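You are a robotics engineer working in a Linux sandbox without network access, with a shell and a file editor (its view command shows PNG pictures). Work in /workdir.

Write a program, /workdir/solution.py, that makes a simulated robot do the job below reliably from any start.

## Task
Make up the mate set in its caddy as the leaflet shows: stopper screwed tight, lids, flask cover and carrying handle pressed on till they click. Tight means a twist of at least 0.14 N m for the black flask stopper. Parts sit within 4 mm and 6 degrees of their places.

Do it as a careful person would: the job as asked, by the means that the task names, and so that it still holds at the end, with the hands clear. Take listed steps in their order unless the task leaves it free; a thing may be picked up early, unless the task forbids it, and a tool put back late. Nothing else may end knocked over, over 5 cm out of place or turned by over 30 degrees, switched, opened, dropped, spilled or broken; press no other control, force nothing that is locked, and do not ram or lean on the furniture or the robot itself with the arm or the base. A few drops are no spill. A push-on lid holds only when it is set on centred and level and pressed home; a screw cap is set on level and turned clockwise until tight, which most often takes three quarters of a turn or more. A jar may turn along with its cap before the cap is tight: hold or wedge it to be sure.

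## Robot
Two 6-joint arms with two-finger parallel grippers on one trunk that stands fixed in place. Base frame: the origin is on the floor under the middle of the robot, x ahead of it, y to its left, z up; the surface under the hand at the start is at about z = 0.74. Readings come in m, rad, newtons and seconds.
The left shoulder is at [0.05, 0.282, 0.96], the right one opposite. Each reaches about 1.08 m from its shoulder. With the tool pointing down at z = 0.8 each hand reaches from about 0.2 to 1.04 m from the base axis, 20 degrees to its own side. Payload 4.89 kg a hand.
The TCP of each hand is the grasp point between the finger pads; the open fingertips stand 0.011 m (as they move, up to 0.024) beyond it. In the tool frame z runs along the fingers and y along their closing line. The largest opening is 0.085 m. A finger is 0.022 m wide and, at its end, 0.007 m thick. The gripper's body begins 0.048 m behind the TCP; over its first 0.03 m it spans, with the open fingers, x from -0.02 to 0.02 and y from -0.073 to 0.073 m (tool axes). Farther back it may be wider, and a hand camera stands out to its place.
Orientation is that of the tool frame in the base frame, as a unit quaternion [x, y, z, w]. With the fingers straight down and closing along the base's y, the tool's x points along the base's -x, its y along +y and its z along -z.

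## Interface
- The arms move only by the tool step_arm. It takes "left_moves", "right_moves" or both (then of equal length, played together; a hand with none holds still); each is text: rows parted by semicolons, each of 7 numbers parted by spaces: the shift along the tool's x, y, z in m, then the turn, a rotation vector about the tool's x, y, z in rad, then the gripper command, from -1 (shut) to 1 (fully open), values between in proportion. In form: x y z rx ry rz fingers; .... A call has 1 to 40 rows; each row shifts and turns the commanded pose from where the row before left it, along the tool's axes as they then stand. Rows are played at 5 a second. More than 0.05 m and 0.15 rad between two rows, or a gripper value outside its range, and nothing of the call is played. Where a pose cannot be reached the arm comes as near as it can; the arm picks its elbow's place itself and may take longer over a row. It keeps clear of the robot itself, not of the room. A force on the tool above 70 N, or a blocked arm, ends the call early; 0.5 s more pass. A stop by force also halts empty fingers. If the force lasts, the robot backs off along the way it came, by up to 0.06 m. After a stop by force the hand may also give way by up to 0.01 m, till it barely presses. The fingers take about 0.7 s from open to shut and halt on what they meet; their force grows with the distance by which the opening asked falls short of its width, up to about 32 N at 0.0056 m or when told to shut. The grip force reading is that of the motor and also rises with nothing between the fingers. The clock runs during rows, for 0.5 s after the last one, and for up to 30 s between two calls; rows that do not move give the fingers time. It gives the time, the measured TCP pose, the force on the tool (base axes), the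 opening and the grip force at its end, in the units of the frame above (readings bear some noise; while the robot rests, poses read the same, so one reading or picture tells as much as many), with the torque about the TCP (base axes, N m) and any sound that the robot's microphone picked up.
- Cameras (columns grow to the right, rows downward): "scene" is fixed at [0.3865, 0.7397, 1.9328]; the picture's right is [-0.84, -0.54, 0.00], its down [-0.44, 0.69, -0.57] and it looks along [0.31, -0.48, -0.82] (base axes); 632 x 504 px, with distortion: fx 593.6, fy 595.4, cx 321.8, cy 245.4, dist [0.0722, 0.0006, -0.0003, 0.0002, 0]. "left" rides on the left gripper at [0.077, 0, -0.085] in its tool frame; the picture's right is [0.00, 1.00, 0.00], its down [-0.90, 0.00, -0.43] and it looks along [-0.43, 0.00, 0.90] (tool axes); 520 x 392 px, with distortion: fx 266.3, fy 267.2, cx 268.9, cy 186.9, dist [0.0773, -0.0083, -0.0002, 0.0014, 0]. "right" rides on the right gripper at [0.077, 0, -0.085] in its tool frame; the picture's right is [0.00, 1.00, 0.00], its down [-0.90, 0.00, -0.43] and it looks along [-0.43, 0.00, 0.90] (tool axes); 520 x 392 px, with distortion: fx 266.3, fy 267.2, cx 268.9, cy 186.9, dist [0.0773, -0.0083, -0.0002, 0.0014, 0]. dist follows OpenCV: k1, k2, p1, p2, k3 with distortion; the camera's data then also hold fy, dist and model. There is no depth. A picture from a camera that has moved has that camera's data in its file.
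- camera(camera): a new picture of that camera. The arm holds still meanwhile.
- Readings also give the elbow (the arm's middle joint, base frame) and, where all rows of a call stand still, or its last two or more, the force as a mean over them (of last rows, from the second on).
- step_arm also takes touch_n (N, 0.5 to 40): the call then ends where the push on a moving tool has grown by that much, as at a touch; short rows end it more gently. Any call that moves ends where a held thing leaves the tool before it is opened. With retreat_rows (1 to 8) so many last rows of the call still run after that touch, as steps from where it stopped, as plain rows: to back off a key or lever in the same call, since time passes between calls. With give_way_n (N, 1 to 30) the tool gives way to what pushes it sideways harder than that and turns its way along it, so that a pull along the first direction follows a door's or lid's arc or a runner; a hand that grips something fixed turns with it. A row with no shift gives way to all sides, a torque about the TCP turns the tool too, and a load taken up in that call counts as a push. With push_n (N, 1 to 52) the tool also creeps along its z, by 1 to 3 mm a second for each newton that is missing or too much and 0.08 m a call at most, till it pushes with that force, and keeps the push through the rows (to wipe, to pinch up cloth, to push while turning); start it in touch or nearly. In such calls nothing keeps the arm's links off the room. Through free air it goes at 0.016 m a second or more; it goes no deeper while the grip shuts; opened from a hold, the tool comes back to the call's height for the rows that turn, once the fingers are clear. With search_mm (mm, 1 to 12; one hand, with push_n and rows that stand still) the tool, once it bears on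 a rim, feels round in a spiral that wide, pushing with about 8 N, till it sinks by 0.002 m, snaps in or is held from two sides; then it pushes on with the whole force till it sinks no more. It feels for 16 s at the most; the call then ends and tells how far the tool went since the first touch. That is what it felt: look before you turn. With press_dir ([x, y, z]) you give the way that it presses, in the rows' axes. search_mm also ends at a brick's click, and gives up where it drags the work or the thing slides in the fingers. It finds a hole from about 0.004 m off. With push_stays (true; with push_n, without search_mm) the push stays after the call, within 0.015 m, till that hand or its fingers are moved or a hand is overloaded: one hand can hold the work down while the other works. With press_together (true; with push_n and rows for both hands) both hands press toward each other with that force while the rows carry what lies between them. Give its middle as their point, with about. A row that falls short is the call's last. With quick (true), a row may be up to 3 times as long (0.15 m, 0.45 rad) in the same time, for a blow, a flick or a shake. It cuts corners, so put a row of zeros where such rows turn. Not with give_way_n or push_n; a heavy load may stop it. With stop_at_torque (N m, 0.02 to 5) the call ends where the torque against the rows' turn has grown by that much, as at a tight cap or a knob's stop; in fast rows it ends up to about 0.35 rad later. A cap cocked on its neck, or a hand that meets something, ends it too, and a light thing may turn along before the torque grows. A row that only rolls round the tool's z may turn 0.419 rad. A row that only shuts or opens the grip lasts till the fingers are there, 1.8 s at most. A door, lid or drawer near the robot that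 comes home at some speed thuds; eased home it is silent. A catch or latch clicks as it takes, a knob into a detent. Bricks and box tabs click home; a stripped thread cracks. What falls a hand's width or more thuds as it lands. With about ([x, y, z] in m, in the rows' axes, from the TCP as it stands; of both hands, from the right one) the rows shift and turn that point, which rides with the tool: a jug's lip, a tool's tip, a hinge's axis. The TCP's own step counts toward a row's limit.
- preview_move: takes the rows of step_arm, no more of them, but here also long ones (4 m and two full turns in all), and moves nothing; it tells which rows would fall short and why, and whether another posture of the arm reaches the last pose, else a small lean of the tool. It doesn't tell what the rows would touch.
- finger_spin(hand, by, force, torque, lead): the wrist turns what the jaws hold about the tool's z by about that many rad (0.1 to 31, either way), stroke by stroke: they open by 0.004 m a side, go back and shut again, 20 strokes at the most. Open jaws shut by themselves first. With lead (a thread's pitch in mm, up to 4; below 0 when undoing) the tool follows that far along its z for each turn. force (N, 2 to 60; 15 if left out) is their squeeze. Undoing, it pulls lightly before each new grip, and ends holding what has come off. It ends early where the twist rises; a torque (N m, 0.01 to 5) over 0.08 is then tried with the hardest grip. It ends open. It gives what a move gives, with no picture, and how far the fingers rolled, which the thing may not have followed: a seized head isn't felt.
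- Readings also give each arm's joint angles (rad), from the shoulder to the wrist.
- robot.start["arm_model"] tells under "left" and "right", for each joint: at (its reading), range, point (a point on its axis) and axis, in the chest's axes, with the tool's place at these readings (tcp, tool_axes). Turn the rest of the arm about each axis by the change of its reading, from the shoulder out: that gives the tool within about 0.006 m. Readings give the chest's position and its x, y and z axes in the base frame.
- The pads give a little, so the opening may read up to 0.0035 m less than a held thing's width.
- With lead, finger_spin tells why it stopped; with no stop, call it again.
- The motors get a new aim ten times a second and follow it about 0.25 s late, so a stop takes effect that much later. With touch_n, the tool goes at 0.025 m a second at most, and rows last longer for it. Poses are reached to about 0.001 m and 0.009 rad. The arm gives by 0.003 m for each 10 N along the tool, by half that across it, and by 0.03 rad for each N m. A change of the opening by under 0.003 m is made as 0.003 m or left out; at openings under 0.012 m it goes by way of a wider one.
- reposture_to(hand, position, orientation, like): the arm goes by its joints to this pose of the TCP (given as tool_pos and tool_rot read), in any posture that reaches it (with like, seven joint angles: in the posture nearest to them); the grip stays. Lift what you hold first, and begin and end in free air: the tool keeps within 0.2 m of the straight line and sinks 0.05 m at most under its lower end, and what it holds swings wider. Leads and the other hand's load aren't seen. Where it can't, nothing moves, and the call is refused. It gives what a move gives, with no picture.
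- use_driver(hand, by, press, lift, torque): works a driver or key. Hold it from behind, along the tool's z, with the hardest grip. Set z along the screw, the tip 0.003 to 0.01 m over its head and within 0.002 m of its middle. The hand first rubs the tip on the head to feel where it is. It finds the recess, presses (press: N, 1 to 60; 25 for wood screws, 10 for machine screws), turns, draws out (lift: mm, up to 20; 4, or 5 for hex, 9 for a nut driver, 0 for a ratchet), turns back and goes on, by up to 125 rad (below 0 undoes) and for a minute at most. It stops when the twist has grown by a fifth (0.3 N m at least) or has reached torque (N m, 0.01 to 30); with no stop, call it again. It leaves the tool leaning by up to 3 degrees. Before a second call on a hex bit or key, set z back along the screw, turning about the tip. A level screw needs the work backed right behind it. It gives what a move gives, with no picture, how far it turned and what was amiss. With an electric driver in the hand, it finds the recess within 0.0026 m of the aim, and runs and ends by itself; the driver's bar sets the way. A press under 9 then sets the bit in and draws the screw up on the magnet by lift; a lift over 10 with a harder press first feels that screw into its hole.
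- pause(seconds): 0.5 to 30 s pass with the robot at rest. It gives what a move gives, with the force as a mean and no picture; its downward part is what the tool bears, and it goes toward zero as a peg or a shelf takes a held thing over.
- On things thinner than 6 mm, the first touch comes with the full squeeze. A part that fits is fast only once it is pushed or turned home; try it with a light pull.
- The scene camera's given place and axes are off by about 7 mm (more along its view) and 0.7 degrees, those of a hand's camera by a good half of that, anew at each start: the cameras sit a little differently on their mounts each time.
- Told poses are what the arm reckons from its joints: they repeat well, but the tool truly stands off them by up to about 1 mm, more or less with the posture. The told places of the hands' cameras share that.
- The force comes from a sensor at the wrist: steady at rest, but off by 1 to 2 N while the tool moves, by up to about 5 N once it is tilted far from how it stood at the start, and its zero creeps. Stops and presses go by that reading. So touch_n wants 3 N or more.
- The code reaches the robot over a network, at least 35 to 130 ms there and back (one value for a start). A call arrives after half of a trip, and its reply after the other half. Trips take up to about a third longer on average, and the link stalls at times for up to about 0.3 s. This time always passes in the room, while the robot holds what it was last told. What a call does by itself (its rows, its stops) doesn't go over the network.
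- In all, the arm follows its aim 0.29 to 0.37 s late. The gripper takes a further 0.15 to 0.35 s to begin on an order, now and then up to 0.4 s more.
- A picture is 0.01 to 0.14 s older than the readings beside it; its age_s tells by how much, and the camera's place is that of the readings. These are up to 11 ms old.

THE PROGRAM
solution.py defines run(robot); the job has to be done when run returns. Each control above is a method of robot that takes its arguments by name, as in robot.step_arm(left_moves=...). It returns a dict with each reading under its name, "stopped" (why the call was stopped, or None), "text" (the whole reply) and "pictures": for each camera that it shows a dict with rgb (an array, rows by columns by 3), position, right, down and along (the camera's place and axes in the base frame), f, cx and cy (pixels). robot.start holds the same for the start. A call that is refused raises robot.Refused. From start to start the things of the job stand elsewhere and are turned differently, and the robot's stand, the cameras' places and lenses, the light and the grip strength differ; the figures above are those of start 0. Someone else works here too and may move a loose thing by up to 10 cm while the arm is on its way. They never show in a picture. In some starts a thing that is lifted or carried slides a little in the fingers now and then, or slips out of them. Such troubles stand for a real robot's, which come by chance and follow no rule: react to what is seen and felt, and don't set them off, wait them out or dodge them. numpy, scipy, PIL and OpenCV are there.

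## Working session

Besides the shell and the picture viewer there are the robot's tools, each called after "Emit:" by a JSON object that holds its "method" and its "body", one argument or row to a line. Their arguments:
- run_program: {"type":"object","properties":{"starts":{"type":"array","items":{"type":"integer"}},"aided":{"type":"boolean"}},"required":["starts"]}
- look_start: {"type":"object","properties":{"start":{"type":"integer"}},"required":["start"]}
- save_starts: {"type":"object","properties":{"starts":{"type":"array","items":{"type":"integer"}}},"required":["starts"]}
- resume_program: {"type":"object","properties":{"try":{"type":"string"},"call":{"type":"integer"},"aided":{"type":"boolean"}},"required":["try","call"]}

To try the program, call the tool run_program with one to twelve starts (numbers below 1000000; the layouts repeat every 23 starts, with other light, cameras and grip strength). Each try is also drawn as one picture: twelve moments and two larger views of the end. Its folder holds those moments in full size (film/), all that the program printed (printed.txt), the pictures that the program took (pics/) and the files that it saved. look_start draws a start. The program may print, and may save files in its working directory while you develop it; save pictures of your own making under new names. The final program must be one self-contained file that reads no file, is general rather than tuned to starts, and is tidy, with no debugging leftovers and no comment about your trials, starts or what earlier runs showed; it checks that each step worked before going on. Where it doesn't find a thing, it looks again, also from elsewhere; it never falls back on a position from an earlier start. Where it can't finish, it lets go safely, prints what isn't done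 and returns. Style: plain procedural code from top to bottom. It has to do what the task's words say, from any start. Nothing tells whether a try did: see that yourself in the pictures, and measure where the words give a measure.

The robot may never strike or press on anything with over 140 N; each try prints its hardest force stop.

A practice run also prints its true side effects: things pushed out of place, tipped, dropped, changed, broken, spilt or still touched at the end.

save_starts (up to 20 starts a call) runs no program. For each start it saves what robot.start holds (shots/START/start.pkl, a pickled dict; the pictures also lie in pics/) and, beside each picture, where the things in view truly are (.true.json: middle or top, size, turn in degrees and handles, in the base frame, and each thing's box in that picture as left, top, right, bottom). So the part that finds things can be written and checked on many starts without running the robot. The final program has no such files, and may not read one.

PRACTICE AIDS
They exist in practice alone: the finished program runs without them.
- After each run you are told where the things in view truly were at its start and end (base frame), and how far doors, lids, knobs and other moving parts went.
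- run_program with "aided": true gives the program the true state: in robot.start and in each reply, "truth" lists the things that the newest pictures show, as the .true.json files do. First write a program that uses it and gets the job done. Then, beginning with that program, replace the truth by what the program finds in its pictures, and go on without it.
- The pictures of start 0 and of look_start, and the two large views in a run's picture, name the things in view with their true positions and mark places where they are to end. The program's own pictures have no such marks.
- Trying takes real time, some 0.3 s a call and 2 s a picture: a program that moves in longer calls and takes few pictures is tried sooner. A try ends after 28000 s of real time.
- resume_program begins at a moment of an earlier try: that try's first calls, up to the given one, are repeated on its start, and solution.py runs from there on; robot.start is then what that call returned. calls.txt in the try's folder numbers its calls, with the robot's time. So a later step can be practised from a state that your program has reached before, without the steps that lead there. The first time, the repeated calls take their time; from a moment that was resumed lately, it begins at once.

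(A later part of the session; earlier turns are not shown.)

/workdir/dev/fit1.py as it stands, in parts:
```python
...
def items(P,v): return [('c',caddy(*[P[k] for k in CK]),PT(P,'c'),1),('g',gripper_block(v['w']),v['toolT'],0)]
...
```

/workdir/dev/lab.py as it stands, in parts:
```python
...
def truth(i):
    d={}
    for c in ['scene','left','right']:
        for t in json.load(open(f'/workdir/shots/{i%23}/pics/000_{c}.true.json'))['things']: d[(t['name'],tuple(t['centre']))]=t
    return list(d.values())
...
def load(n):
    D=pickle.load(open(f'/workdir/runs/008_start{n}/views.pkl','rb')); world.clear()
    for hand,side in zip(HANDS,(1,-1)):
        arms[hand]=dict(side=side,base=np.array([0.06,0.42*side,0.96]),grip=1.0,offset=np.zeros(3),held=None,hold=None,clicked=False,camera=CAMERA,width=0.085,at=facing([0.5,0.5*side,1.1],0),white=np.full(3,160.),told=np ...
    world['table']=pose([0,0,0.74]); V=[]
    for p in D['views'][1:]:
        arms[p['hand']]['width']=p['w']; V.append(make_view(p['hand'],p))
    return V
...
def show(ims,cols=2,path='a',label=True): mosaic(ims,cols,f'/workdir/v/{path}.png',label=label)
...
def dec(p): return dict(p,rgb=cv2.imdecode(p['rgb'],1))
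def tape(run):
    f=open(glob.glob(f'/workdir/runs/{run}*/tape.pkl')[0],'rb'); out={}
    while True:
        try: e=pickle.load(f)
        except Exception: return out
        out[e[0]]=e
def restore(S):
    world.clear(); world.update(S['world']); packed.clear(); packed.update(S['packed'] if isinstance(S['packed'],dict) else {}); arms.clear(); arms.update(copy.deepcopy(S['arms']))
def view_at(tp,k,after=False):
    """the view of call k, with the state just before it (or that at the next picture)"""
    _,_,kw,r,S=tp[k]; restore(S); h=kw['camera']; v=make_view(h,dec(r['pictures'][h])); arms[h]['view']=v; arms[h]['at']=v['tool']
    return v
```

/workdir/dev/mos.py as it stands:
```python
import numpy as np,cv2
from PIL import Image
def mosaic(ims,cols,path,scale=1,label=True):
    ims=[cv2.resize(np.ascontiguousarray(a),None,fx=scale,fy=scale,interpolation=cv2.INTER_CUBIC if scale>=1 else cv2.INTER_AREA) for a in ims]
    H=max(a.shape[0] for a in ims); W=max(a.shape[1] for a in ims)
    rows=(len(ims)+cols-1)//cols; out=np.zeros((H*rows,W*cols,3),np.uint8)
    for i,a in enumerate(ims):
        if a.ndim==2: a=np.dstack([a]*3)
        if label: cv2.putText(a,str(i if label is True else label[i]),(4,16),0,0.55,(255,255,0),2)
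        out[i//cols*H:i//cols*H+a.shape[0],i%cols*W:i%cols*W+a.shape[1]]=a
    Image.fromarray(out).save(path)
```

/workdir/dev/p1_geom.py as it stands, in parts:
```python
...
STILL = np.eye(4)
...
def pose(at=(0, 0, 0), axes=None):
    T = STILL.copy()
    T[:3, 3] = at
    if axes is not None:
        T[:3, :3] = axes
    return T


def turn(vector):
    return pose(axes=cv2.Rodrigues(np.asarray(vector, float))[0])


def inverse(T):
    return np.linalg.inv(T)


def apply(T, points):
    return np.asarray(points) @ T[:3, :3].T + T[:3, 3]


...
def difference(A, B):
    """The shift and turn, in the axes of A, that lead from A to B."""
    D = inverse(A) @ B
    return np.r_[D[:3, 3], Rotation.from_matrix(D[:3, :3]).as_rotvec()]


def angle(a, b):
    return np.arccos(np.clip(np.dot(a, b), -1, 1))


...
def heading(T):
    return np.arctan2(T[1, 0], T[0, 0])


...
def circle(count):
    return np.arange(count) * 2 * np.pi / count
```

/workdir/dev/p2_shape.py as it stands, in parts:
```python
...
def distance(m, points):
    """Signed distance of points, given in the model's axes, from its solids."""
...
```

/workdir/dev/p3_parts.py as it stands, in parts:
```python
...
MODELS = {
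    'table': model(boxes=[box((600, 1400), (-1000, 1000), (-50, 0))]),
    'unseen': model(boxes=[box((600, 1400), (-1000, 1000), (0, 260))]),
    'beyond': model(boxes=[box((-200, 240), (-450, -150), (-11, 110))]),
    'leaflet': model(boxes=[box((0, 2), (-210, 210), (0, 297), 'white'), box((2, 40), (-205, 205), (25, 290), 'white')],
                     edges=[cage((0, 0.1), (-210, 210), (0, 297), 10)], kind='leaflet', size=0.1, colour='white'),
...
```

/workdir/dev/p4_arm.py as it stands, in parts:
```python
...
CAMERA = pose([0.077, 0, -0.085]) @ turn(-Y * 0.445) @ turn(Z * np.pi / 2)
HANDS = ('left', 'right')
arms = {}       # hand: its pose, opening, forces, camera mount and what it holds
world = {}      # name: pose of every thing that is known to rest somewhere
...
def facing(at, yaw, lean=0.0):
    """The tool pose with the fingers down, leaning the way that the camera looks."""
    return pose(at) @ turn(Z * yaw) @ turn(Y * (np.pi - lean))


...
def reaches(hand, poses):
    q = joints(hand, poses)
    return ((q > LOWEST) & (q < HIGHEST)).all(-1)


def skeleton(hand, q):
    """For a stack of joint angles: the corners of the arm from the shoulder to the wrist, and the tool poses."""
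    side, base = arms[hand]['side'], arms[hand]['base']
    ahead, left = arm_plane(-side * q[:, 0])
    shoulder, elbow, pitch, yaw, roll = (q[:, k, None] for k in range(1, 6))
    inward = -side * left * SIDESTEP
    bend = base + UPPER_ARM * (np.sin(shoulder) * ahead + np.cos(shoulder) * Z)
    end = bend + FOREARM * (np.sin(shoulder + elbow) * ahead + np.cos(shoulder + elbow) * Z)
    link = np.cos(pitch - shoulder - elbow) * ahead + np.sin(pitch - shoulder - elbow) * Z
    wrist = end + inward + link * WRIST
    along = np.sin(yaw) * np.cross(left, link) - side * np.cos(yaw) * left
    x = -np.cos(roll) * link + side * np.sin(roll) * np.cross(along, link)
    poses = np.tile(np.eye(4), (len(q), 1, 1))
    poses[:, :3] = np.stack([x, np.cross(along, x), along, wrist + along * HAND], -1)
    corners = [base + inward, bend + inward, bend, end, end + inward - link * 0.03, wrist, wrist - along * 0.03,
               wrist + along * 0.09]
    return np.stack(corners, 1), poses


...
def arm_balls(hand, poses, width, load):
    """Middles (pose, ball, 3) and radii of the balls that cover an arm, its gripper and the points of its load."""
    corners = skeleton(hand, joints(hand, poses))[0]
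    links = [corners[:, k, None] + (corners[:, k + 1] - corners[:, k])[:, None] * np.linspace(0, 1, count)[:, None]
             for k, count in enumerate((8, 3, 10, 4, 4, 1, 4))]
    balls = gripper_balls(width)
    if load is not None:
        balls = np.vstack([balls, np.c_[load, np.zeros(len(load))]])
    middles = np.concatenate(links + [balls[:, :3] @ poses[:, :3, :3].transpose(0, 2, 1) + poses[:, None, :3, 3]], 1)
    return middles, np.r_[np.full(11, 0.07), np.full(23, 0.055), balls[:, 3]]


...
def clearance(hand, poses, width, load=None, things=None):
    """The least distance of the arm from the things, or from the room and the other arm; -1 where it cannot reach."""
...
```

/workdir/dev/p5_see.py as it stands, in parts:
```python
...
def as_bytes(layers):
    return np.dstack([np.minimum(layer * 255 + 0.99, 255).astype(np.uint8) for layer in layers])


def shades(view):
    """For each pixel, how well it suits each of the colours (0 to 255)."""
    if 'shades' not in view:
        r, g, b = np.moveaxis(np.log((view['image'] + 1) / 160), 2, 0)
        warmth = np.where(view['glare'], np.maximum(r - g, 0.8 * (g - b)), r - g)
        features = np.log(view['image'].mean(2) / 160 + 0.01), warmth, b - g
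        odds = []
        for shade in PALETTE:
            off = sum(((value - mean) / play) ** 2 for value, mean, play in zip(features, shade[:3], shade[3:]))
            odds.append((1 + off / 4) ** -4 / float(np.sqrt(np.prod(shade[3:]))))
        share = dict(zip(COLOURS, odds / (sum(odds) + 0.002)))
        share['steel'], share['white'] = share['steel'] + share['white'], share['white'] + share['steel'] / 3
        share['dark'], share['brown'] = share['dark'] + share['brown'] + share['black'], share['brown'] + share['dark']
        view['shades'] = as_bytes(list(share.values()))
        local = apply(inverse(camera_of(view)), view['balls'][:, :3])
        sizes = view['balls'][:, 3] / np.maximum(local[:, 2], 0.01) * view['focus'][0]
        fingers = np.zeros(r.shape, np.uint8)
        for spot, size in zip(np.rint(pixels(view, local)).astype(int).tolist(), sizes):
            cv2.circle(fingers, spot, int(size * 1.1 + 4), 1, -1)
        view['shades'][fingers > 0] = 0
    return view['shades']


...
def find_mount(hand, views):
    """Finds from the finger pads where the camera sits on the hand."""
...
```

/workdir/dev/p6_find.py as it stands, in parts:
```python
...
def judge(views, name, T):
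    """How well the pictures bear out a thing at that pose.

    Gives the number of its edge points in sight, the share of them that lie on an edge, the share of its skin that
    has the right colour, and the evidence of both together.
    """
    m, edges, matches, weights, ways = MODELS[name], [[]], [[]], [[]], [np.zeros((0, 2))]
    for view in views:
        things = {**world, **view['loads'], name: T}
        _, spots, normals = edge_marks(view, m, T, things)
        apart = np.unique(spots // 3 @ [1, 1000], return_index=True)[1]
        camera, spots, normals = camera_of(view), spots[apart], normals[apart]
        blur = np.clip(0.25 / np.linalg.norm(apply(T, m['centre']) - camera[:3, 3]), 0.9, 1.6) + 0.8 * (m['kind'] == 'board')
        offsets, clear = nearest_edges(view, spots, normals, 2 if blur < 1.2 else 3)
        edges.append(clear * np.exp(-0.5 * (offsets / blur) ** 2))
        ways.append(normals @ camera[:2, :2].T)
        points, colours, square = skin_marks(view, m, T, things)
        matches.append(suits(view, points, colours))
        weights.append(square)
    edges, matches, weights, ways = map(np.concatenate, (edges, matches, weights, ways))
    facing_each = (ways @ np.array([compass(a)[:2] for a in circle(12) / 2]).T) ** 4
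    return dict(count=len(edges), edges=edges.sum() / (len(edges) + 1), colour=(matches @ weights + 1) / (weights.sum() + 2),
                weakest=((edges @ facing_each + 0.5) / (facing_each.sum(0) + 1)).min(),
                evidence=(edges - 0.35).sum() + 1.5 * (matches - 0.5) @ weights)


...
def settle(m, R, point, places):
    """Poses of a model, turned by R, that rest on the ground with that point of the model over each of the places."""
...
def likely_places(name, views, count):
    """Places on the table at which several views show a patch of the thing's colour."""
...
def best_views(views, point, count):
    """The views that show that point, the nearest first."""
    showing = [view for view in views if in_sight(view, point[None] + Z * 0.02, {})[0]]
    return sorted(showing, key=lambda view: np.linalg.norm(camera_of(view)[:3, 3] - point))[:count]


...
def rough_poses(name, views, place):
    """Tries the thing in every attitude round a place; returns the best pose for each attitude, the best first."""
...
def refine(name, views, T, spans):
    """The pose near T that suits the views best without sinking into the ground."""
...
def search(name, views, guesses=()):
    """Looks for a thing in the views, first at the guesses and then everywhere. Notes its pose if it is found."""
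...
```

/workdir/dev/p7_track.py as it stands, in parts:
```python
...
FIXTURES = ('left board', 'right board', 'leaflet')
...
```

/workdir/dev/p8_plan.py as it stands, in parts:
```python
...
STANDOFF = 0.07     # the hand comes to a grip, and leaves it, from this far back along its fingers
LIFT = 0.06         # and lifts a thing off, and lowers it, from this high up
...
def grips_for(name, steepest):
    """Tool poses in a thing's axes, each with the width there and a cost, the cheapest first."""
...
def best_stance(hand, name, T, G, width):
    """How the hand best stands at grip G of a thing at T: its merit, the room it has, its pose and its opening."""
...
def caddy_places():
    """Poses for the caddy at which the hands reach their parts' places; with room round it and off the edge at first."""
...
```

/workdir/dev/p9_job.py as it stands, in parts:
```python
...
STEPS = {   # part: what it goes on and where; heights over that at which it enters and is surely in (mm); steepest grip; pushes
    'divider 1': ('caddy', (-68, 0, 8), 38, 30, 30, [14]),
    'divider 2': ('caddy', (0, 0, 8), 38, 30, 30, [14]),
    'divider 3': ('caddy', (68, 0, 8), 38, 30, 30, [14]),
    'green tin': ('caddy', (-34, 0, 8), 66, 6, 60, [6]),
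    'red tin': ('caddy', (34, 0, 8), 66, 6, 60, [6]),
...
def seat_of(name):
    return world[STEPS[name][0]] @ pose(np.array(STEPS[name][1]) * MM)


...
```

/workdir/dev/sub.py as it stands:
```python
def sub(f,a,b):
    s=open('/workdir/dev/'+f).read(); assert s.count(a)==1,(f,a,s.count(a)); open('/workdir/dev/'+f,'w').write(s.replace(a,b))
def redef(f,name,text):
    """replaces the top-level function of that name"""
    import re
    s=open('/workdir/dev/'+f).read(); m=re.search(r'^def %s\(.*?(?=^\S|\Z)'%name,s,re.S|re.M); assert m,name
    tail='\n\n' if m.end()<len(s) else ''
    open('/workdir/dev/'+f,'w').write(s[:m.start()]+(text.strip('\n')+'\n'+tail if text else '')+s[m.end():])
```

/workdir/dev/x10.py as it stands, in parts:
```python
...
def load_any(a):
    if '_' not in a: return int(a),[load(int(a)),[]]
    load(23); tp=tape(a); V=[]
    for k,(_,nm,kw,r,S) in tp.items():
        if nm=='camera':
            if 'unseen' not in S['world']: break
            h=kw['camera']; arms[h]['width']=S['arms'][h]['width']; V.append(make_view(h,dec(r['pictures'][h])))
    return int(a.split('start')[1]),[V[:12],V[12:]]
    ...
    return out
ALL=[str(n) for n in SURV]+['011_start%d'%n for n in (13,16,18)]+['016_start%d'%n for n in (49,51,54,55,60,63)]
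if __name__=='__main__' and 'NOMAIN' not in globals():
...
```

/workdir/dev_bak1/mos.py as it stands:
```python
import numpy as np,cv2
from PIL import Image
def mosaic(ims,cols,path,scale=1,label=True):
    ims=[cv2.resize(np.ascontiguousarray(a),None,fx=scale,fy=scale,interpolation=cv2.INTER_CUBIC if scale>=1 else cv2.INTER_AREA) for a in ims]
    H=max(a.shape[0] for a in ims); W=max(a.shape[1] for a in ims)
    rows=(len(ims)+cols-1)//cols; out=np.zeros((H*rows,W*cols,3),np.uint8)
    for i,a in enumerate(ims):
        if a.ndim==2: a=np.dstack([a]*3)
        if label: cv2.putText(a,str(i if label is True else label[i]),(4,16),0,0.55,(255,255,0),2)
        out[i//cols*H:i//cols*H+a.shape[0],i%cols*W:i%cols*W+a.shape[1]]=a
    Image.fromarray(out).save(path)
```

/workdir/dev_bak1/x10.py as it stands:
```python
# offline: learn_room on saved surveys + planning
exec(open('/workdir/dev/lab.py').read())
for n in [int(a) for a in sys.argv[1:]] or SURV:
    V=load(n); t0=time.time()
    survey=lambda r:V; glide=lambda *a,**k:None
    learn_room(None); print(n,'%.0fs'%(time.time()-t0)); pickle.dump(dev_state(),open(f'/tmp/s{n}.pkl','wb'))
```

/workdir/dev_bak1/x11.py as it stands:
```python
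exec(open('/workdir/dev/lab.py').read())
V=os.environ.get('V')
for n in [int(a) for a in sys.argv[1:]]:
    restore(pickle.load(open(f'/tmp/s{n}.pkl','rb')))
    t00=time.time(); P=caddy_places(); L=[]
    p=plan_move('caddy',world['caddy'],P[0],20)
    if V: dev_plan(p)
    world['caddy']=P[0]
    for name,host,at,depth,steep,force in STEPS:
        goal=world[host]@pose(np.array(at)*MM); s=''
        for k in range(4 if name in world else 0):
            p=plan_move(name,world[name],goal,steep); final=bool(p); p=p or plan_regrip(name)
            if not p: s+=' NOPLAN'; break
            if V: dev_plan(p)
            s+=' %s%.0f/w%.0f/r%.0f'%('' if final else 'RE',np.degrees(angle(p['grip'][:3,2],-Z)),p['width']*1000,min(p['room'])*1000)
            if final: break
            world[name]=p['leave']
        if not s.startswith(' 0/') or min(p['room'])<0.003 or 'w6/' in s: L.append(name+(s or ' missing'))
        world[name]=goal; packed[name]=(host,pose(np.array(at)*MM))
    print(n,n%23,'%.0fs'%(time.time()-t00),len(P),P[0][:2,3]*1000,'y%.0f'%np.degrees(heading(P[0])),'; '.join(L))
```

```bash
cd /workdir; for s in 70 71 75 79 80 84 88 89; do echo "== $s"; grep -E "TROUBLE|MISSING|rest|REFUSED|stop|^#.* step" runs/018_start$s/log.txt | grep -v "^  stopper\|inspect" | cut -c1-160; done
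```

```text
== 70
divider 1 MISSING
divider 2 MISSING
divider 3 MISSING
brush MISSING
stopper MISSING
divider 1 MISSING
divider 2 MISSING
divider 3 MISSING
brush MISSING
stopper MISSING
     rest flask [734.9 467.6 767.6] est-true [ 0.9  1.6 -0.4] T90/90
     rest mate [751.3 162.6 786.8] est-true [ 0.3  1.6 -4.2] T178/0
     rest red tin [1012.5 -269.6  785. ] est-true [-0.5  0.4  1. ] T17/16
     rest green lid [ 652.  -380.6  765.5] est-true [-0.   0.4  0.5] T15/15
     rest red lid [ 688.  -248.2  766.3] est-true [ 0.  -0.2  0.3] T17/17
     rest pourer 2 [ 973.5 -367.5  765.1] est-true [-0.5  0.5  1.1] T1/0
     rest cover [684.4 389.9 766.6] est-true [0.4 0.9 0.6] T14/14
== 71
divider 1 MISSING
divider 2 MISSING
divider 3 MISSING
brush MISSING
brush MISSING
     rest flask [967.4 626.8 767.6] est-true [1.4 0.8 0.6] T90/90
     rest mate [709.7 334.  790.5] est-true [ 7.7  2.  -0.5] T12/0
     rest green tin [1036.  -202.9  767.6] est-true [ 0.   0.1 -1.4] T90/90
     rest stopper [661.2 493.3 754.5] est-true [0.2 0.3 0.5] T0/0
TROUBLE the cover is not where it should be
== 75
     rest flask [785.6 364.4 821.7] est-true [ 0.6 -0.6 -0.3] T0/0
     rest green tin [1019.1 -336.7  783.3] est-true [-0.9  2.3  0.3] T15/13
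     rest green lid [ 695.4 -298.   770.4] est-true [0.4 1.  1.4] T4/0
     rest red lid [ 695.1 -389.4  769.5] est-true [0.1 0.6 0.5] T1/0
     rest stopper [915.7 434.1 754.5] est-true [ 0.7 -0.9  0.5] T180/180
     rest cover [673.6 339.4 768.8] est-true [ 0.6 -0.6 -0.2] T23/22
== 79
divider 1 MISSING
divider 2 MISSING
divider 3 MISSING
brush MISSING
red lid MISSING
brush MISSING
red lid MISSING
     rest flask [852.  480.8 767.6] est-true [-1.  -0.2  0.6] T90/90
TROUBLE the mate is not where it should be
     rest green tin [ 839.5 -266.6  790.1] est-true [0.5 0.4 1.1] T0/0
     rest red tin [ 945.8 -181.   767.6] est-true [ 0.8 -0.  -0.4] T90/90
     rest green lid [ 695.1 -233.2  765. ] est-true [ 1.1 -0.2 -0. ] T14/15
     rest stopper [640.8 284.9 759.9] est-true [-0.2 -0.1 -0.1] T90/90
     rest pourer 1 [1006.  -356.5  760.5] est-true [ 0.  -0.5  0.5] T22/22
     rest cover [1096.3 -207.6  771.3] est-true [ 333.3 -545.6    0.3] T32/0
== 80
caddy MISSING
handle MISSING
red lid MISSING
pourer 2 MISSING
caddy MISSING
handle MISSING
     rest flask [756.5 566.2 767.6] est-true [-0.5  0.2 -0.4] T90/90
#67 t220 step r {} F [-1.9  0.5  0.6] M [ -9. -17. -16.] w85.3 the right forearm leant on something, up to 25 N
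#69 t222 step r {} F [-1.8  0.9  1.4] M [-21. -14. -22.] w85.3 the right forearm leant on something, up to 25 N
     rest green tin [1077.9 -170.1  767.6] est-true [ 1.9 -0.1 -1.4] T90/90
TROUBLE the right hand did not arrive: None
TROUBLE the right hand did not arrive: None
     rest stopper [865.3 404.6 764.7] est-true [-0.7 -0.4 -0.3] T0/0
     rest pourer 1 [1000.9 -262.9  763.4] est-true [  7.9  -1.9 -11.6] T22/3
TROUBLE the pourer 2 is not where it should be
     rest cover [1087.2  335.5  767.6] est-true [ 420.2 -135.5    1.6] T90/14
== 84
     rest green tin [1009.6 -312.3  784.9] est-true [-0.4  0.7  0.9] T19/18
     rest green lid [ 744.3 -230.8  765.3] est-true [-0.7  1.2  0.3] T15/15
     rest stopper [731.1 293.2 765.3] est-true [ 0.1 -0.8  0.3] T0/0
     rest pourer 2 [ 873.3 -252.3  764.8] est-true [-0.7  0.7  0.8] T0/0
     rest cover [692.8 390.9 768.2] est-true [-0.2 -0.1  0.2] T20/20
== 88
caddy MISSING
handle MISSING
red lid MISSING
handle MISSING
red lid MISSING
     rest green lid [ 710.5 -253.   770.1] est-true [ 1.5 -0.   1.1] T3/0
     rest stopper [650.9 251.4 754.5] est-true [-0.1 -0.6  0.5] T0/0
     rest pourer 1 [1001.2 -275.3  764.9] est-true [ 0.2 -0.3  3.9] T4/26
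TROUBLE the pourer 2 is not where it should be
== 89
left board MISSING
divider 1 MISSING
divider 2 MISSING
divider 3 MISSING
brush MISSING
divider 2 MISSING
divider 3 MISSING
brush MISSING
     rest flask [1066.7  361.3  767.6] est-true [-0.3 -0.7  0.6] T90/90
TROUBLE the mate is not where it should be
     rest red tin [1009.5 -161.6  784.6] est-true [-1.5 -0.6  0.6] T19/18
     rest green lid [657.5 -99.5 764.8] est-true [-1.5 -0.5  0.8] T12/13
     rest red lid [1006.1 -170.3  771.4] est-true [280.1  27.7   2.4] T91/0
     rest stopper [990.4 520.  754.5] est-true [ 0.4 -0.   0.5] T0/0
     rest cover [1052.3  -60.9  769.8] est-true [ 330.3 -565.9   -1.2] T97/0
```

View /workdir/runs/018_start88/film.png

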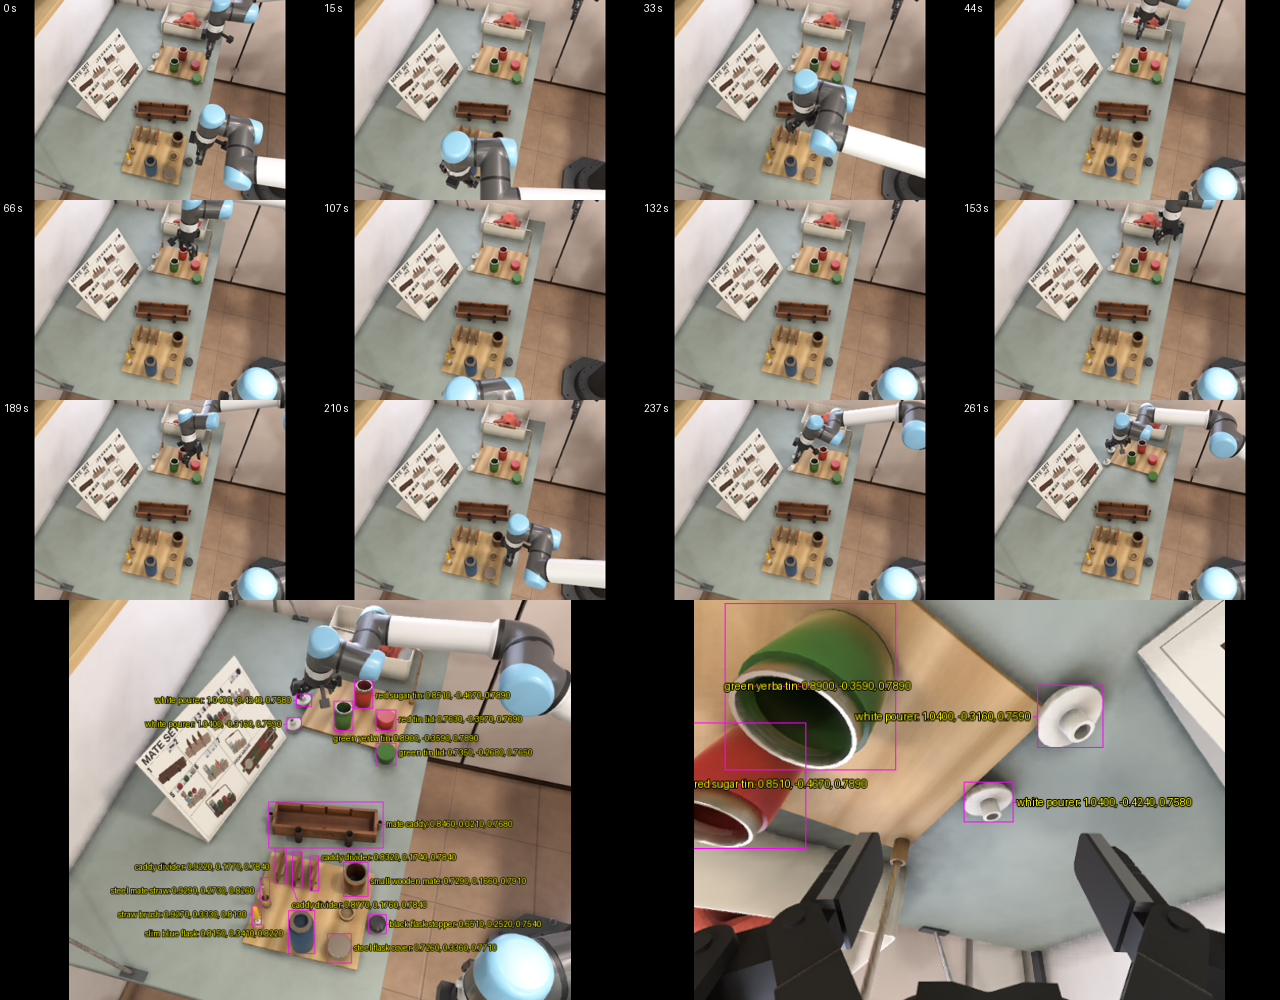

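```bash
cd /workdir; export OMP_NUM_THREADS=1 OPENBLAS_NUM_THREADS=1; (python dev/x10.py 24 016_start63 > /tmp/a.txt 2>&1 & python dev/x10.py 018_start70 > /tmp/b.txt 2>&1; wait); cat /tmp/a.txt /tmp/b.txt; python - <<'EOF'
exec(open('/workdir/dev/lab.py').read())
ims=[];labs=[]
for s,k in ((70,4),(71,4),(79,4),(89,4),(80,18),(88,18)):
    tp=tape('018_start%d'%s); k=[j for j in tp if j>=k and tp[j][1]=='camera'][0]; v=view_at(tp,k); raw=dec(tp[k][3]['pictures'][v['hand']])['rgb']
    print(s,arms[v['hand']]['white']); ims.append(cv2.resize(raw,None,fx=0.8,fy=0.8)); labs.append(s)
show(ims,3,label=labs)
EOF
```

```text
24 (1) 46s divider 1 [ 79. 363.  -3.] T13/0; divider 2 [ 79. 366.  -4.] T8/0; divider 3 MISSING; straw [-177. -758.  -64.] T90/0; brush MISSING; mate [ -1.   1. -11.] T180/0; stopper MISSING
016_start63 (17) 60s caddy MISSING
018_start70 (1) 60s divider 1 MISSING; divider 2 MISSING; divider 3 MISSING; straw [ -91. -765.  -69.] T93/0; brush MISSING; stopper MISSING
70 [144.8 148.5 140.4]
71 [152.6 159.  149.7]
79 [158.1 162.1 147.4]
89 [132.5 130.6 120.4]
80 [163.1 163.6 148.8]
88 [153.  159.7 153.4]
```

View /workdir/v/a.png

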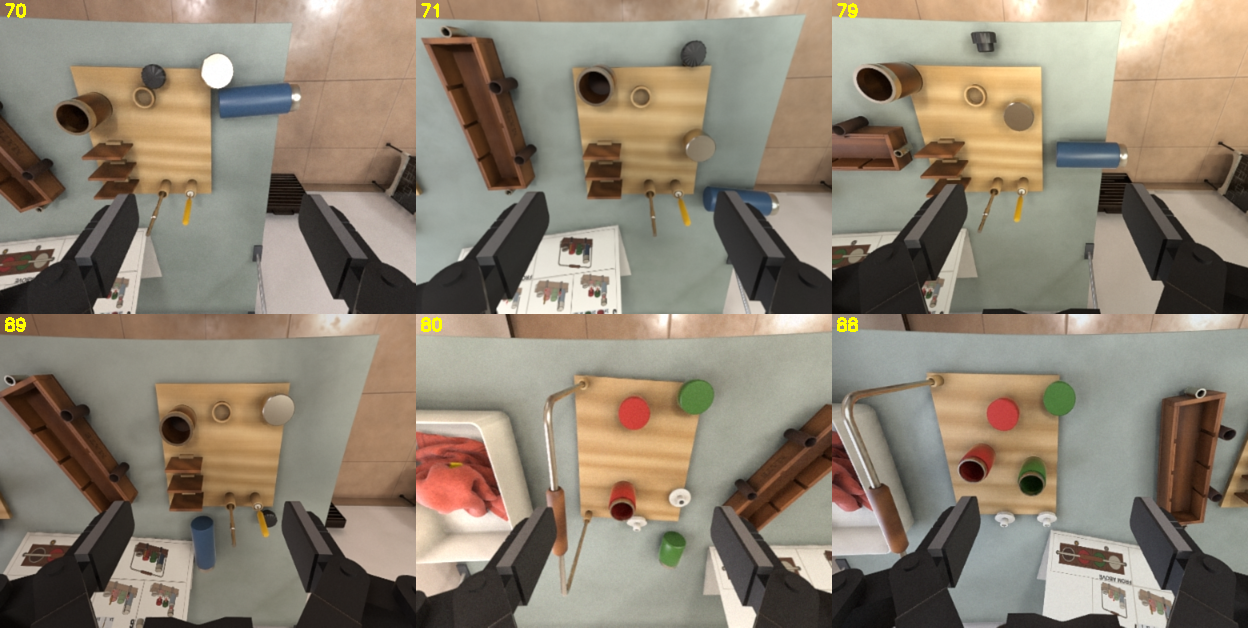

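```bash
cd /workdir; export OMP_NUM_THREADS=1 OPENBLAS_NUM_THREADS=1; cat > /tmp/y.py <<'EOF'
NOMAIN=1; exec(open('/workdir/dev/x10.py').read())
for a in sys.argv[1:]:
  n,V=load_any(a); V=V[0]
  for hand in HANDS: find_mount(hand,[v for v in V if v['hand']==hand][1:4]); print(difference(CAMERA,arms[hand]['camera'])*1000)
  for name in ('left board','right board'):
    m=MODELS[name]
    for place in likely_places(name,V,5)[:3]:
        near=best_views(V,place,4); print(name,' place',place*1000,len(near))
        for T in rough_poses(name,near,place)[:2] if near else ():
            U=refine(name,near,T,(9,6,3,2)); j=judge(near,name,U)
            print('   ',T[:3,3]*1000,'%.0f'%np.degrees(heading(T)),U[:3,3]*1000,'%.0f'%np.degrees(heading(U)),'n%d e%.0f w%.0f c%.0f ev%.0f'%(j['count'],j['edges']*100,j['weakest']*100,j['colour']*100,j['evidence']))
    search(name,V); print(name,world.get(name,STILL)[:3,3]*1000)
EOF
python /tmp/y.py 24
```

```text
[-1.4  0.6  8.6  0.  -1.7  2.3]
[-3.9 -2.6 -0.4  2.4 -1.5 -2.2]
left board  place [ 824.9 -348.3  765. ] 4
    [ 810.  -370.4  751. ] 0 [ 807.4 -376.5  750.8] 0 n901 e40 w37 c62 ev115
    [ 809.7 -371.7  751. ] 5 [ 810.3 -372.   750.9] 3 n912 e37 w34 c62 ev83
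left board  place [835.  378.7 765. ] 4
    [820.1 323.3 751. ] 0 [819.7 314.1 750.9] -0 n883 e26 w15 c62 ev-19
    [820.6 324.5 751. ] -5 [819.8 313.7 750.9] -0 n875 e26 w16 c62 ev-14
left board  place [718.3 236.2 765. ] 4
    [750.1 254.1 751. ] 0 [749.5 254.  750.6] -0 n1033 e36 w31 c56 ev53
    [756.4 252.8 751. ] 5 [752.  253.6 750.6] 1 n1023 e34 w29 c56 ev26
left board [ 807.4 -376.5  750.8]
right board  place [ 821.3 -344.3  775.8] 4
    [ 827.9 -369.9  751. ] 0 [ 827.3 -371.8  750.9] 0 n761 e67 w62 c67 ev328
    [ 827.3 -370.   751. ] 5 [ 827.3 -371.8  750.9] 0 n760 e67 w62 c67 ev328
right board  place [835.  378.7 765. ] 4
    [775.  326.4 751. ] 0 [775.1 333.7 751. ] 0 n770 e23 w14 c46 ev-116
    [781.  326.4 751. ] 5 [776.7 332.1 751. ] 1 n766 e23 w14 c46 ev-112
right board  place [718.3 236.2 765. ] 4
    [771.  250.6 751. ] 5 [772.3 253.7 750.9] 3 n881 e34 w32 c58 ev43
    [778.3 257.3 751. ] 0 [774.9 259.3 750.7] 0 n889 e36 w34 c59 ev69
right board [ 827.3 -371.8  750.9]
```

```bash
cd /workdir; export OMP_NUM_THREADS=1 OPENBLAS_NUM_THREADS=1; python - <<'EOF'
exec(open('/workdir/dev/sub.py').read())
sub('p5_see.py',"np.minimum(layer * 255 + 0.99, 255)","np.clip(layer * 255 + 0.5, 1, 255)")
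sub('p5_see.py','''suits each of the colours (0 to 255)."""''','''suits each of the colours (1 to 255; 0 on the fingers)."""''')
sub('p6_find.py',"+ 0.8 * (m['kind'] == 'board')","+ 0.5 * (m['kind'] == 'board')")
s=open('/workdir/dev/x10.py').read()
s=s.replace("for n in (49,51,54,55,60,63)]","for n in (49,51,54,55,60,63)]+['018_start%d'%n for n in (70,71,75,79,80,84,88,89)]")
open('/workdir/dev/x10.py','w').write(s)
EOF
(python dev/x10.py A > /tmp/a.txt 2>&1 & python dev/x10.py B > /tmp/b.txt 2>&1; wait); cat /tmp/a.txt /tmp/b.txt | grep -v "s $"
```

```text
25 (2) 34s brush [-2. -1. -5.] T0/0
33 (10) 19s stopper [-3. -3. -5.] T180/90
35 (12) 21s stopper [-0.  2.  1.] T165/62
44 (21) 21s brush [-0.  1. -4.] T0/0; stopper [-6.  1. -2.] T31/90
016_start63 (17) 35s straw [-1.  1.  5.] T0/0
018_start79 (10) 28s brush [-1.  1. -4.] T0/0; stopper [-4. -1.  2.] T171/90
24 (1) 30s brush [-0. -1. -4.] T0/0
016_start60 (14) 24s stopper [-5.  2. -2.] T30/90
018_start80 (11) 45s brush [-1.  0. -5.] T0/0; green tin [ 4.  1. -1.] T90/90
```

```bash
cd /workdir; export OMP_NUM_THREADS=1 OPENBLAS_NUM_THREADS=1; cat > /tmp/y.py <<'EOF'
# give the lying stoppers their true attitude in the offline states
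exec(open('/workdir/dev/lab.py').read())
for n in (33,35,44,45,60,79):
    S=pickle.load(open(f'/tmp/s{n}.pkl','rb')); restore(S); x=[x for x in truth(n) if 'stopper' in x['name']][0]
    R=turn(Z*np.radians(x['yaw']+90))@turn(Y*np.radians(x['tilt'])); m=MODELS['stopper']
    S['world']['stopper']=settle(m,R,m['centre'],np.array([x['centre']]))[0]; pickle.dump(S,open(f'/tmp/s{n}.pkl','wb'))
EOF
python /tmp/y.py; (python dev/x11.py 23 70 71 49 27 51 75 30 54 55 79 80 > /tmp/a.txt 2>&1 & python dev/x11.py 35 13 60 84 16 63 18 88 89 44 45 > /tmp/b.txt 2>&1; wait); cat /tmp/a.txt /tmp/b.txt
```

```text
23 3s 424 [740.  50.] y99 green tin r40/w55/r8; screw r z848 az9 n15; pourer 1 r60/w18/r2 r0/w18/r6; pourer 2 r10/w18/r5; red lid r10/w57/r3
70 2s 233 [740. -40.] y-107 red tin r40/w55/r8; flask l30/w55/r10; screw l z848 az-17 n15; pourer 2 r20/w18/r4
71 4s 356 [710.  70.] y-90 green tin NOPLAN; flask l70/w55/r3 l0/w55/r12; screw l z841 az-45 n15
49 3s 101 [740. -50.] y73 screw r z841 az28 n15; pourer 1 r20/w18/r4; pourer 2 r50/w18/r3 r0/w18/r6; straw l10/w7/r6
27 3s 63 [690. 130.] y90 green tin r10/w55/r3; screw r z841 az45 n15; pourer 2 NOPLAN
51 4s 90 [690. 120.] y90 green tin l30/w55/r1; red tin r10/w55/r3; screw r z841 az45 n15; pourer 1 NOPLAN
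75 3s 363 [740. -40.] y73 green tin r40/w55/r8; red tin r20/w55/r2; stopper l120/w28/r5 l30/w40/r4; screw r z841 az43 n15; straw l10/w7/r6
30 4s 121 [690. 120.] y90 divider 3 l10/w69/r4; green tin r90/w76/r4 r50/w55/r2; red tin r50/w55/r2; screw r z841 az45 n15; green lid l10/w57/r3; straw l10/w7/r12; brush l10/w12/r12
54 2s 326 [740. -40.] y-107 green tin r10/w55/r3; screw l z848 az-17 n15
55 3s 314 [740. -50.] y73 red tin r10/w55/r3; stopper l10/w40/r4; screw r z841 az28 n15; pourer 1 r30/w18/r3 r0/w18/r6; straw l10/w7/r6
79 6s 76 [740. -40.] y-107 red tin r80/w55/r4 l50/w55/r2; flask l30/w55/r10; stopper l40/w40/r7 r0/w40/r9; screw l z848 az-17 n15; pourer 1 r40/w18/r3 r0/w18/r6
80 5s 368 [740.  50.] y-81 green tin r[pourer 2]70/w18/r2 NOPLAN; flask l30/w55/r10; screw l z841 az-36 n15; pourer 1 r10/w18/r5; pourer 2 r40/w18/r3 r0/w18/r6
35 2s 285 [710.  80.] y99 green tin r10/w55/r3; red tin r10/w55/r3; stopper l30/w40/r4; screw l z848 az-21 n15; straw l10/w7/r12; brush l10/w12/r12
13 2s 97 [690. 120.] y90 green tin r10/w55/r3; red tin r10/w55/r3; screw r z848 az15 n15; pourer 1 r20/w18/r4; cover l20/w55/r3
60 6s 225 [720.  90.] y-73 green tin l20/w55/r2; red tin NOPLAN; stopper l50/w40/r5 l0/w40/r9; screw l z841 az-28 n15
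84 3s 162 [740. -30.] y81 green tin r40/w55/r8; red tin r10/w55/r3; screw r z841 az36 n15; green lid r20/w57/r3; straw l10/w7/r6
16 3s 179 [720. -70.] y73 divider 1 l0/w6/r12; divider 2 l0/w6/r12; red tin r40/w55/r8; screw r z841 az43 n15; straw l10/w7/r6
63 3s 307 [740. -20.] y-99 red tin r50/w55/r2; screw l z848 az-9 n15; pourer 1 r30/w18/r3 r0/w18/r6
18 2s 575 [740.  30.] y90 divider 1 l0/w6/r12; red tin r60/w55/r10 r0/w55/r5; screw r z848 az-0 n15; pourer 1 r20/w18/r4; pourer 2 r20/w18/r4; red lid l10/w57/r3
88 3s 182 [740. -50.] y-107 red tin r20/w55/r2; screw l z848 az-17 n15; pourer 1 r40/w18/r3 r0/w18/r6; pourer 2 r50/w18/r3 r0/w18/r6
89 4s 280 [730.  80.] y-73 red tin r50/w55/r4 l0/w55/r5; flask NOPLAN; stopper l10/w40/r6; screw l z841 az-28 n15; pourer 2 r10/w18/r5
44 3s 342 [740.  50.] y99 red tin r50/w55/r2; flask l40/w55/r6; stopper l30/w40/r4; screw r z848 az9 n15; pourer 1 r10/w18/r5
45 3s 90 [700. 120.] y-90 green tin r10/w55/r3; red tin r30/w55/r7; flask l30/w55/r9; stopper l70/w40/r2 l0/w40/r9; screw r z848 az15 n15; pourer 1 r50/w18/r3 r0/w18/r6; pourer 2 r20/w18/r4
```

```bash
cd /workdir; export OMP_NUM_THREADS=1 OPENBLAS_NUM_THREADS=1; cat > dev/x26.py <<'EOF'
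# why is there no grip?  x26.py n:name
exec(open('/workdir/dev/lab.py').read())
for arg in sys.argv[1:]:
    n,name=arg.split(':'); name=name.replace('-',' '); restore(pickle.load(open(f'/tmp/s{n}.pkl','rb')))
    for h in HANDS: arms[h]['at']=facing([0.5,0.5*arms[h]['side'],1.1],0)
    world['caddy']=caddy_places()[0]
    for k in STEPS:
        if k==name: break
        world[k]=seat_of(k)
    T=world[name]; hull=apply(T,MODELS[name]['hull'])
    gaps={k:round(distance(MODELS[k],apply(inverse(U),hull)).min()*1000) for k,U in world.items() if k!=name}
    print(arg,apply(T,MODELS[name]['centre'])*1000,'axis',T[:3,2]*100,{k:g for k,g in gaps.items() if g<60})
    res=[]
    for G,w,cost in grips_for(name,150):
        for h in HANDS:
            tools=np.array([T@turn(Z*a) for a in circle(72)])@G; tools=tools[reaches(h,tools)&reaches(h,tools@pose(-Z*0.04))]
            if not len(tools): continue
            others={k:U for k,U in world.items() if k!=name}
            c=np.minimum(clearance(h,tools,w,None,others),clearance(h,tools,min(w+0.007,0.085),None,others)); k=c.argmax(); t=tools[k]
            if c[k]<-0.01: continue
            who=min(others,key=lambda o:clearance(h,t[None],min(w+0.007,0.085),None,{o:others[o]})[0])
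            res.append((c[k],'%s pitch%.0f w%.0f h%.0f lean%.0f room%.1f %s lift%d back%d plan%.1f'%(h,np.degrees(angle(G[:3,2],-Z)),w*1000,G[2,3]*1000,np.degrees(angle(t[:3,2],-Z)),c[k]*1000,who,reaches(h,pose(Z*LIFT)@t),reaches(h,t@pose(-Z*STANDOFF)),best_stance(h,name,T,G,w)[1]*1000)))
    for _,s in sorted(res,reverse=True)[:4]: print('   ',s)
EOF
python dev/x26.py 71:green-tin 27:pourer-2 51:pourer-1 80:green-tin 60:red-tin 89:flask
```

```text
71:green-tin [1036.1 -203.1  767.5] axis [99.8  5.8  0. ] {'table': 0, 'right board': 41}
27:pourer-2 [ 984.1 -146.7  764.7] axis [ -1.4   1.  100. ] {'table': 11, 'right board': 0}
    right pitch50 w18 h36 lean51 room3.4 flask lift1 back1 plan-25.4
    right pitch50 w18 h36 lean51 room3.4 flask lift1 back1 plan-25.4
    right pitch50 w18 h31 lean51 room1.8 flask lift1 back1 plan-28.3
    right pitch50 w18 h31 lean51 room1.4 right board lift1 back1 plan-28.3
51:pourer-1 [1012.8 -162.2  753.2] axis [  0.  -0. 100.] {'table': 0, 'right board': -1}
80:green-tin [1080.5 -169.4  767.5] axis [ 98.5 -17.2   0. ] {'table': 0, 'right board': 39, 'pourer 2': 54}
60:red-tin [ 997.5 -196.2  785.3] axis [39.5 -0.8 91.9] {'table': 0, 'right board': 0}
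    right pitch70 w55 h44 lean54 room16.8 handle lift1 back1 plan8.8
    right pitch70 w55 h44 lean54 room10.0 right board lift1 back1 plan8.8
    right pitch70 w55 h65 lean53 room9.3 handle lift1 back1 plan9.3
    right pitch70 w55 h65 lean53 room9.3 handle lift1 back1 plan9.3
89:flask [1067.7  360.3  767.5] axis [99.9  3.5  0. ] {'table': 0, 'left board': 36, 'leaflet': -1}
    left pitch120 w55 h81 lean36 room-0.7 straw lift1 back1 plan-1000.0
    left pitch130 w55 h80 lean40 room-3.0 leaflet lift1 back1 plan-1000.0
    left pitch130 w55 h80 lean46 room-4.1 leaflet lift1 back1 plan-1000.0
    left pitch120 w55 h93 lean31 room-4.1 leaflet lift1 back1 plan-1000.0
```

```bash
cd /workdir; export OMP_NUM_THREADS=1 OPENBLAS_NUM_THREADS=1; sed -i 's/if c\[k\]<-0.01: continue/if c[k]<-0.05: continue/' dev/x26.py; python dev/x26.py 71:green-tin 51:pourer-1 80:green-tin; cat > /tmp/y.py <<'EOF'
exec(open('/workdir/dev/lab.py').read())
for n in (23,70,71,49,27,51,75,30,54,55,79,80,35,13,60,84,16,63,18,88,89,44,45):
    restore(pickle.load(open(f'/tmp/s{n}.pkl','rb'))); print(n%23,*['%s %.0f,%.0f,%.0f'%(k[:2],*world[k][:2,3]*1000,np.degrees(heading(world[k]))) for k in FIXTURES],end=' | ')
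EOF
python /tmp/y.py
```

```text
71:green-tin [1036.1 -203.1  767.5] axis [99.8  5.8  0. ] {'table': 0, 'right board': 41}
    right pitch130 w55 h50 lean40 room-15.0 beyond lift1 back1 plan-1000.0
    right pitch130 w55 h51 lean40 room-18.8 handle lift1 back1 plan-1000.0
    right pitch130 w55 h32 lean40 room-19.1 beyond lift1 back1 plan-1000.0
    right pitch130 w55 h32 lean51 room-19.6 handle lift1 back1 plan-1000.0
51:pourer-1 [1012.8 -162.2  753.2] axis [  0.  -0. 100.] {'table': 0, 'right board': -1}
    right pitch60 w18 h33 lean60 room-13.5 caddy lift1 back1 plan-1000.0
    right pitch40 w18 h33 lean40 room-14.9 handle lift1 back1 plan-1000.0
    right pitch50 w18 h31 lean50 room-16.0 handle lift1 back1 plan-1000.0
    right pitch50 w18 h31 lean50 room-16.0 handle lift1 back1 plan-1000.0
80:green-tin [1080.5 -169.4  767.5] axis [ 98.5 -17.2   0. ] {'table': 0, 'right board': 39, 'pourer 2': 54}
    right pitch140 w55 h31 lean50 room-12.1 handle lift1 back1 plan-1000.0
    right pitch140 w55 h31 lean50 room-13.4 pourer 1 lift1 back1 plan-1000.0
    right pitch120 w55 h34 lean41 room-18.0 handle lift1 back1 plan-1000.0
    right pitch120 w55 h34 lean41 room-18.0 handle lift1 back1 plan-1000.0
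0 le 820,354,-0 ri 830,-269,-0 le 1097,14,3 | 1 le 820,256,-0 ri 830,-369,0 le 1086,116,6 | 2 le 820,406,-0 ri 797,-221,1 le 1100,142,10 | 3 le 806,249,8 ri 830,-370,0 le 1092,-40,-6 | 4 le 818,452,0 ri 830,-171,-0 le 1049,229,-3 | 5 le 821,455,-0 ri 829,-171,-0 le 1073,189,-6 | 6 le 821,262,-1 ri 830,-369,-0 le 1098,-29,5 | 7 le 868,406,-3 ri 879,-221,-0 le 1103,175,-5 | 8 le 820,264,-3 ri 830,-369,-0 le 1086,36,9 | 9 le 809,258,2 ri 830,-370,0 le 1072,-8,-0 | 10 le 819,256,0 ri 833,-371,-1 le 1092,-34,1 | 11 le 819,355,0 ri 835,-265,-4 le 1077,144,2 | 12 le 844,410,1 ri 829,-221,-0 le 1085,162,-1 | 13 le 819,454,0 ri 828,-167,3 le 1070,245,3 | 14 le 820,406,-0 ri 819,-215,-2 le 1080,135,-16 | 15 le 802,259,2 ri 829,-369,-0 le 1099,-39,11 | 16 le 820,254,0 ri 831,-370,0 le 1065,107,-3 | 17 le 820,302,-0 ri 830,-318,-0 le 1086,6,5 | 18 le 816,364,-3 ri 829,-270,-0 le 1076,107,-4 | 19 le 820,249,2 ri 833,-372,-0 le 1098,-60,-12 | 20 le 820,405,-0 ri 828,-220,-0 le 1058,127,-6 | 21 le 820,356,0 ri 831,-270,0 le 1077,173,-8 | 22 le 821,453,1 ri 830,-171,0 le 1084,197,2 | 
```

View /workdir/shots/11/pics/000_scene.png

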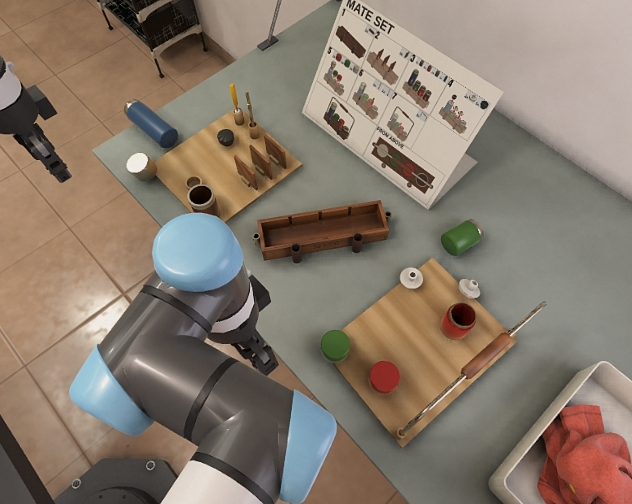

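```bash
cd /workdir; export OMP_NUM_THREADS=1 OPENBLAS_NUM_THREADS=1; python - <<'EOF'
exec(open('/workdir/dev/sub.py').read())
sub('p4_arm.py',"""    corners = [base + inward, bend + inward, bend, end, end + inward - link * 0.03, wrist, wrist - along * 0.03,
               wrist + along * 0.09]""","""    corners = [base + inward, bend + inward, bend, end, end - inward * 0.15, end + inward - link * 0.025, wrist,
               wrist - along * 0.025, wrist + along * 0.09]""")
sub('p4_arm.py',"enumerate((8, 3, 10, 4, 4, 1, 4))]","enumerate((8, 3, 18, 1, 6, 5, 1, 5))]")
sub('p4_arm.py',"np.r_[np.full(11, 0.07), np.full(23, 0.055), balls[:, 3]]","np.r_[np.full(11, 0.07), np.linspace(0.06, 0.042, 5), np.full(13, 0.042), np.full(18, 0.045), balls[:, 3]]")
EOF
python dev/x26.py 71:green-tin 51:pourer-1 80:green-tin 27:pourer-2 89:flask; python - <<'EOF'
import pickle
S=pickle.load(open('/workdir/shots/0/start.pkl','rb')); print([ (j['range'] if isinstance(j,dict) else j) for j in S['arm_model']['right']['joints']] if 'joints' in S['arm_model']['right'] else str(S['arm_model']['right'])[:900])
EOF
```

```text
71:green-tin [1036.1 -203.1  767.5] axis [99.8  5.8  0. ] {'table': 0, 'right board': 41}
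    right pitch130 w55 h50 lean40 room-6.0 beyond lift1 back1 plan-1000.0
    right pitch130 w55 h32 lean51 room-9.1 handle lift1 back1 plan-1000.0
    right pitch130 w55 h32 lean51 room-9.1 handle lift1 back1 plan-1000.0
    right pitch130 w55 h50 lean51 room-9.6 handle lift1 back1 plan-1000.0
51:pourer-1 [1012.8 -162.2  753.2] axis [  0.  -0. 100.] {'table': 0, 'right board': -1}
    right pitch60 w18 h33 lean60 room-0.4 caddy lift1 back1 plan-1000.0
    right pitch50 w18 h31 lean50 room-2.1 handle lift1 back1 plan-1000.0
    right pitch50 w18 h36 lean50 room-3.2 handle lift1 back1 plan-1000.0
    right pitch50 w18 h36 lean50 room-3.2 handle lift1 back1 plan-1000.0
80:green-tin [1080.5 -169.4  767.5] axis [ 98.5 -17.2   0. ] {'table': 0, 'right board': 39, 'pourer 2': 54}
    right pitch140 w55 h31 lean50 room-0.4 handle lift1 back1 plan-1000.0
    right pitch150 w55 h29 lean60 room-6.9 right board lift1 back1 plan-1000.0
    right pitch120 w55 h34 lean41 room-8.7 beyond lift1 back1 plan-1000.0
    right pitch120 w55 h34 lean41 room-8.7 beyond lift1 back1 plan-1000.0
27:pourer-2 [ 984.1 -146.7  764.7] axis [ -1.4   1.  100. ] {'table': 11, 'right board': 0}
    right pitch50 w18 h36 lean51 room12.0 right board lift1 back1 plan-15.5
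    right pitch50 w18 h36 lean51 room10.1 right board lift1 back1 plan-15.5
    right pitch40 w18 h37 lean41 room8.4 handle lift1 back1 plan2.9
    right pitch40 w18 h37 lean41 room8.4 handle lift1 back1 plan2.9
89:flask [1067.7  360.3  767.5] axis [99.9  3.5  0. ] {'table': 0, 'left board': 36, 'leaflet': -1}
    left pitch120 w55 h81 lean36 room-0.5 leaflet lift1 back1 plan-1000.0
    left pitch130 w55 h80 lean41 room-1.6 leaflet lift1 back1 plan-1000.0
    left pitch120 w55 h93 lean45 room-2.0 table lift1 back1 plan-1000.0
    left pitch130 w55 h80 lean46 room-4.1 leaflet lift1 back1 plan-1000.0
{'at': [0.03194, 0.45902, 0.0, 1.39417, 1.85319, 1.57115, 0.03246], 'range': [[-2.96706, 2.96706], [-1.65806, 1.95477], [0.0, 0.0], [0.03491, 2.86234], [-1.15192, 4.76475], [-2.96706, 2.96706], [-3.05433, 3.05433]], 'point': [[0.06, -0.42, 0.0], [0.0556, -0.2821, 0.0], [0.0556, -0.2821, 0.0], [0.248, -0.407, 0.381], [0.6243, -0.3949, 0.2717], [0.6202, -0.268, 0.2717], [0.7202, -0.2648, 0.1717]], 'axis': [[0.0, 0.0, 1.0], [-0.032, 0.9995, 0.0], [0.0, 0.0, 0.0], [-0.032, 0.9995, 0.0], [0.032, -0.9995, 0.0], [-0.9995, -0.032, 0.0002], [-0.0002, -0.0004, -1.0]], 'slides': [False, False, False, False, False, False, False], 'tcp': [0.7201, -0.2649, 0.0296], 'tool_axes': [[-1.0, 0.0005, 0.0002], [0.0005, 1.0, -0.0004], [-0.0002, -0.0004, -1.0]]}
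```

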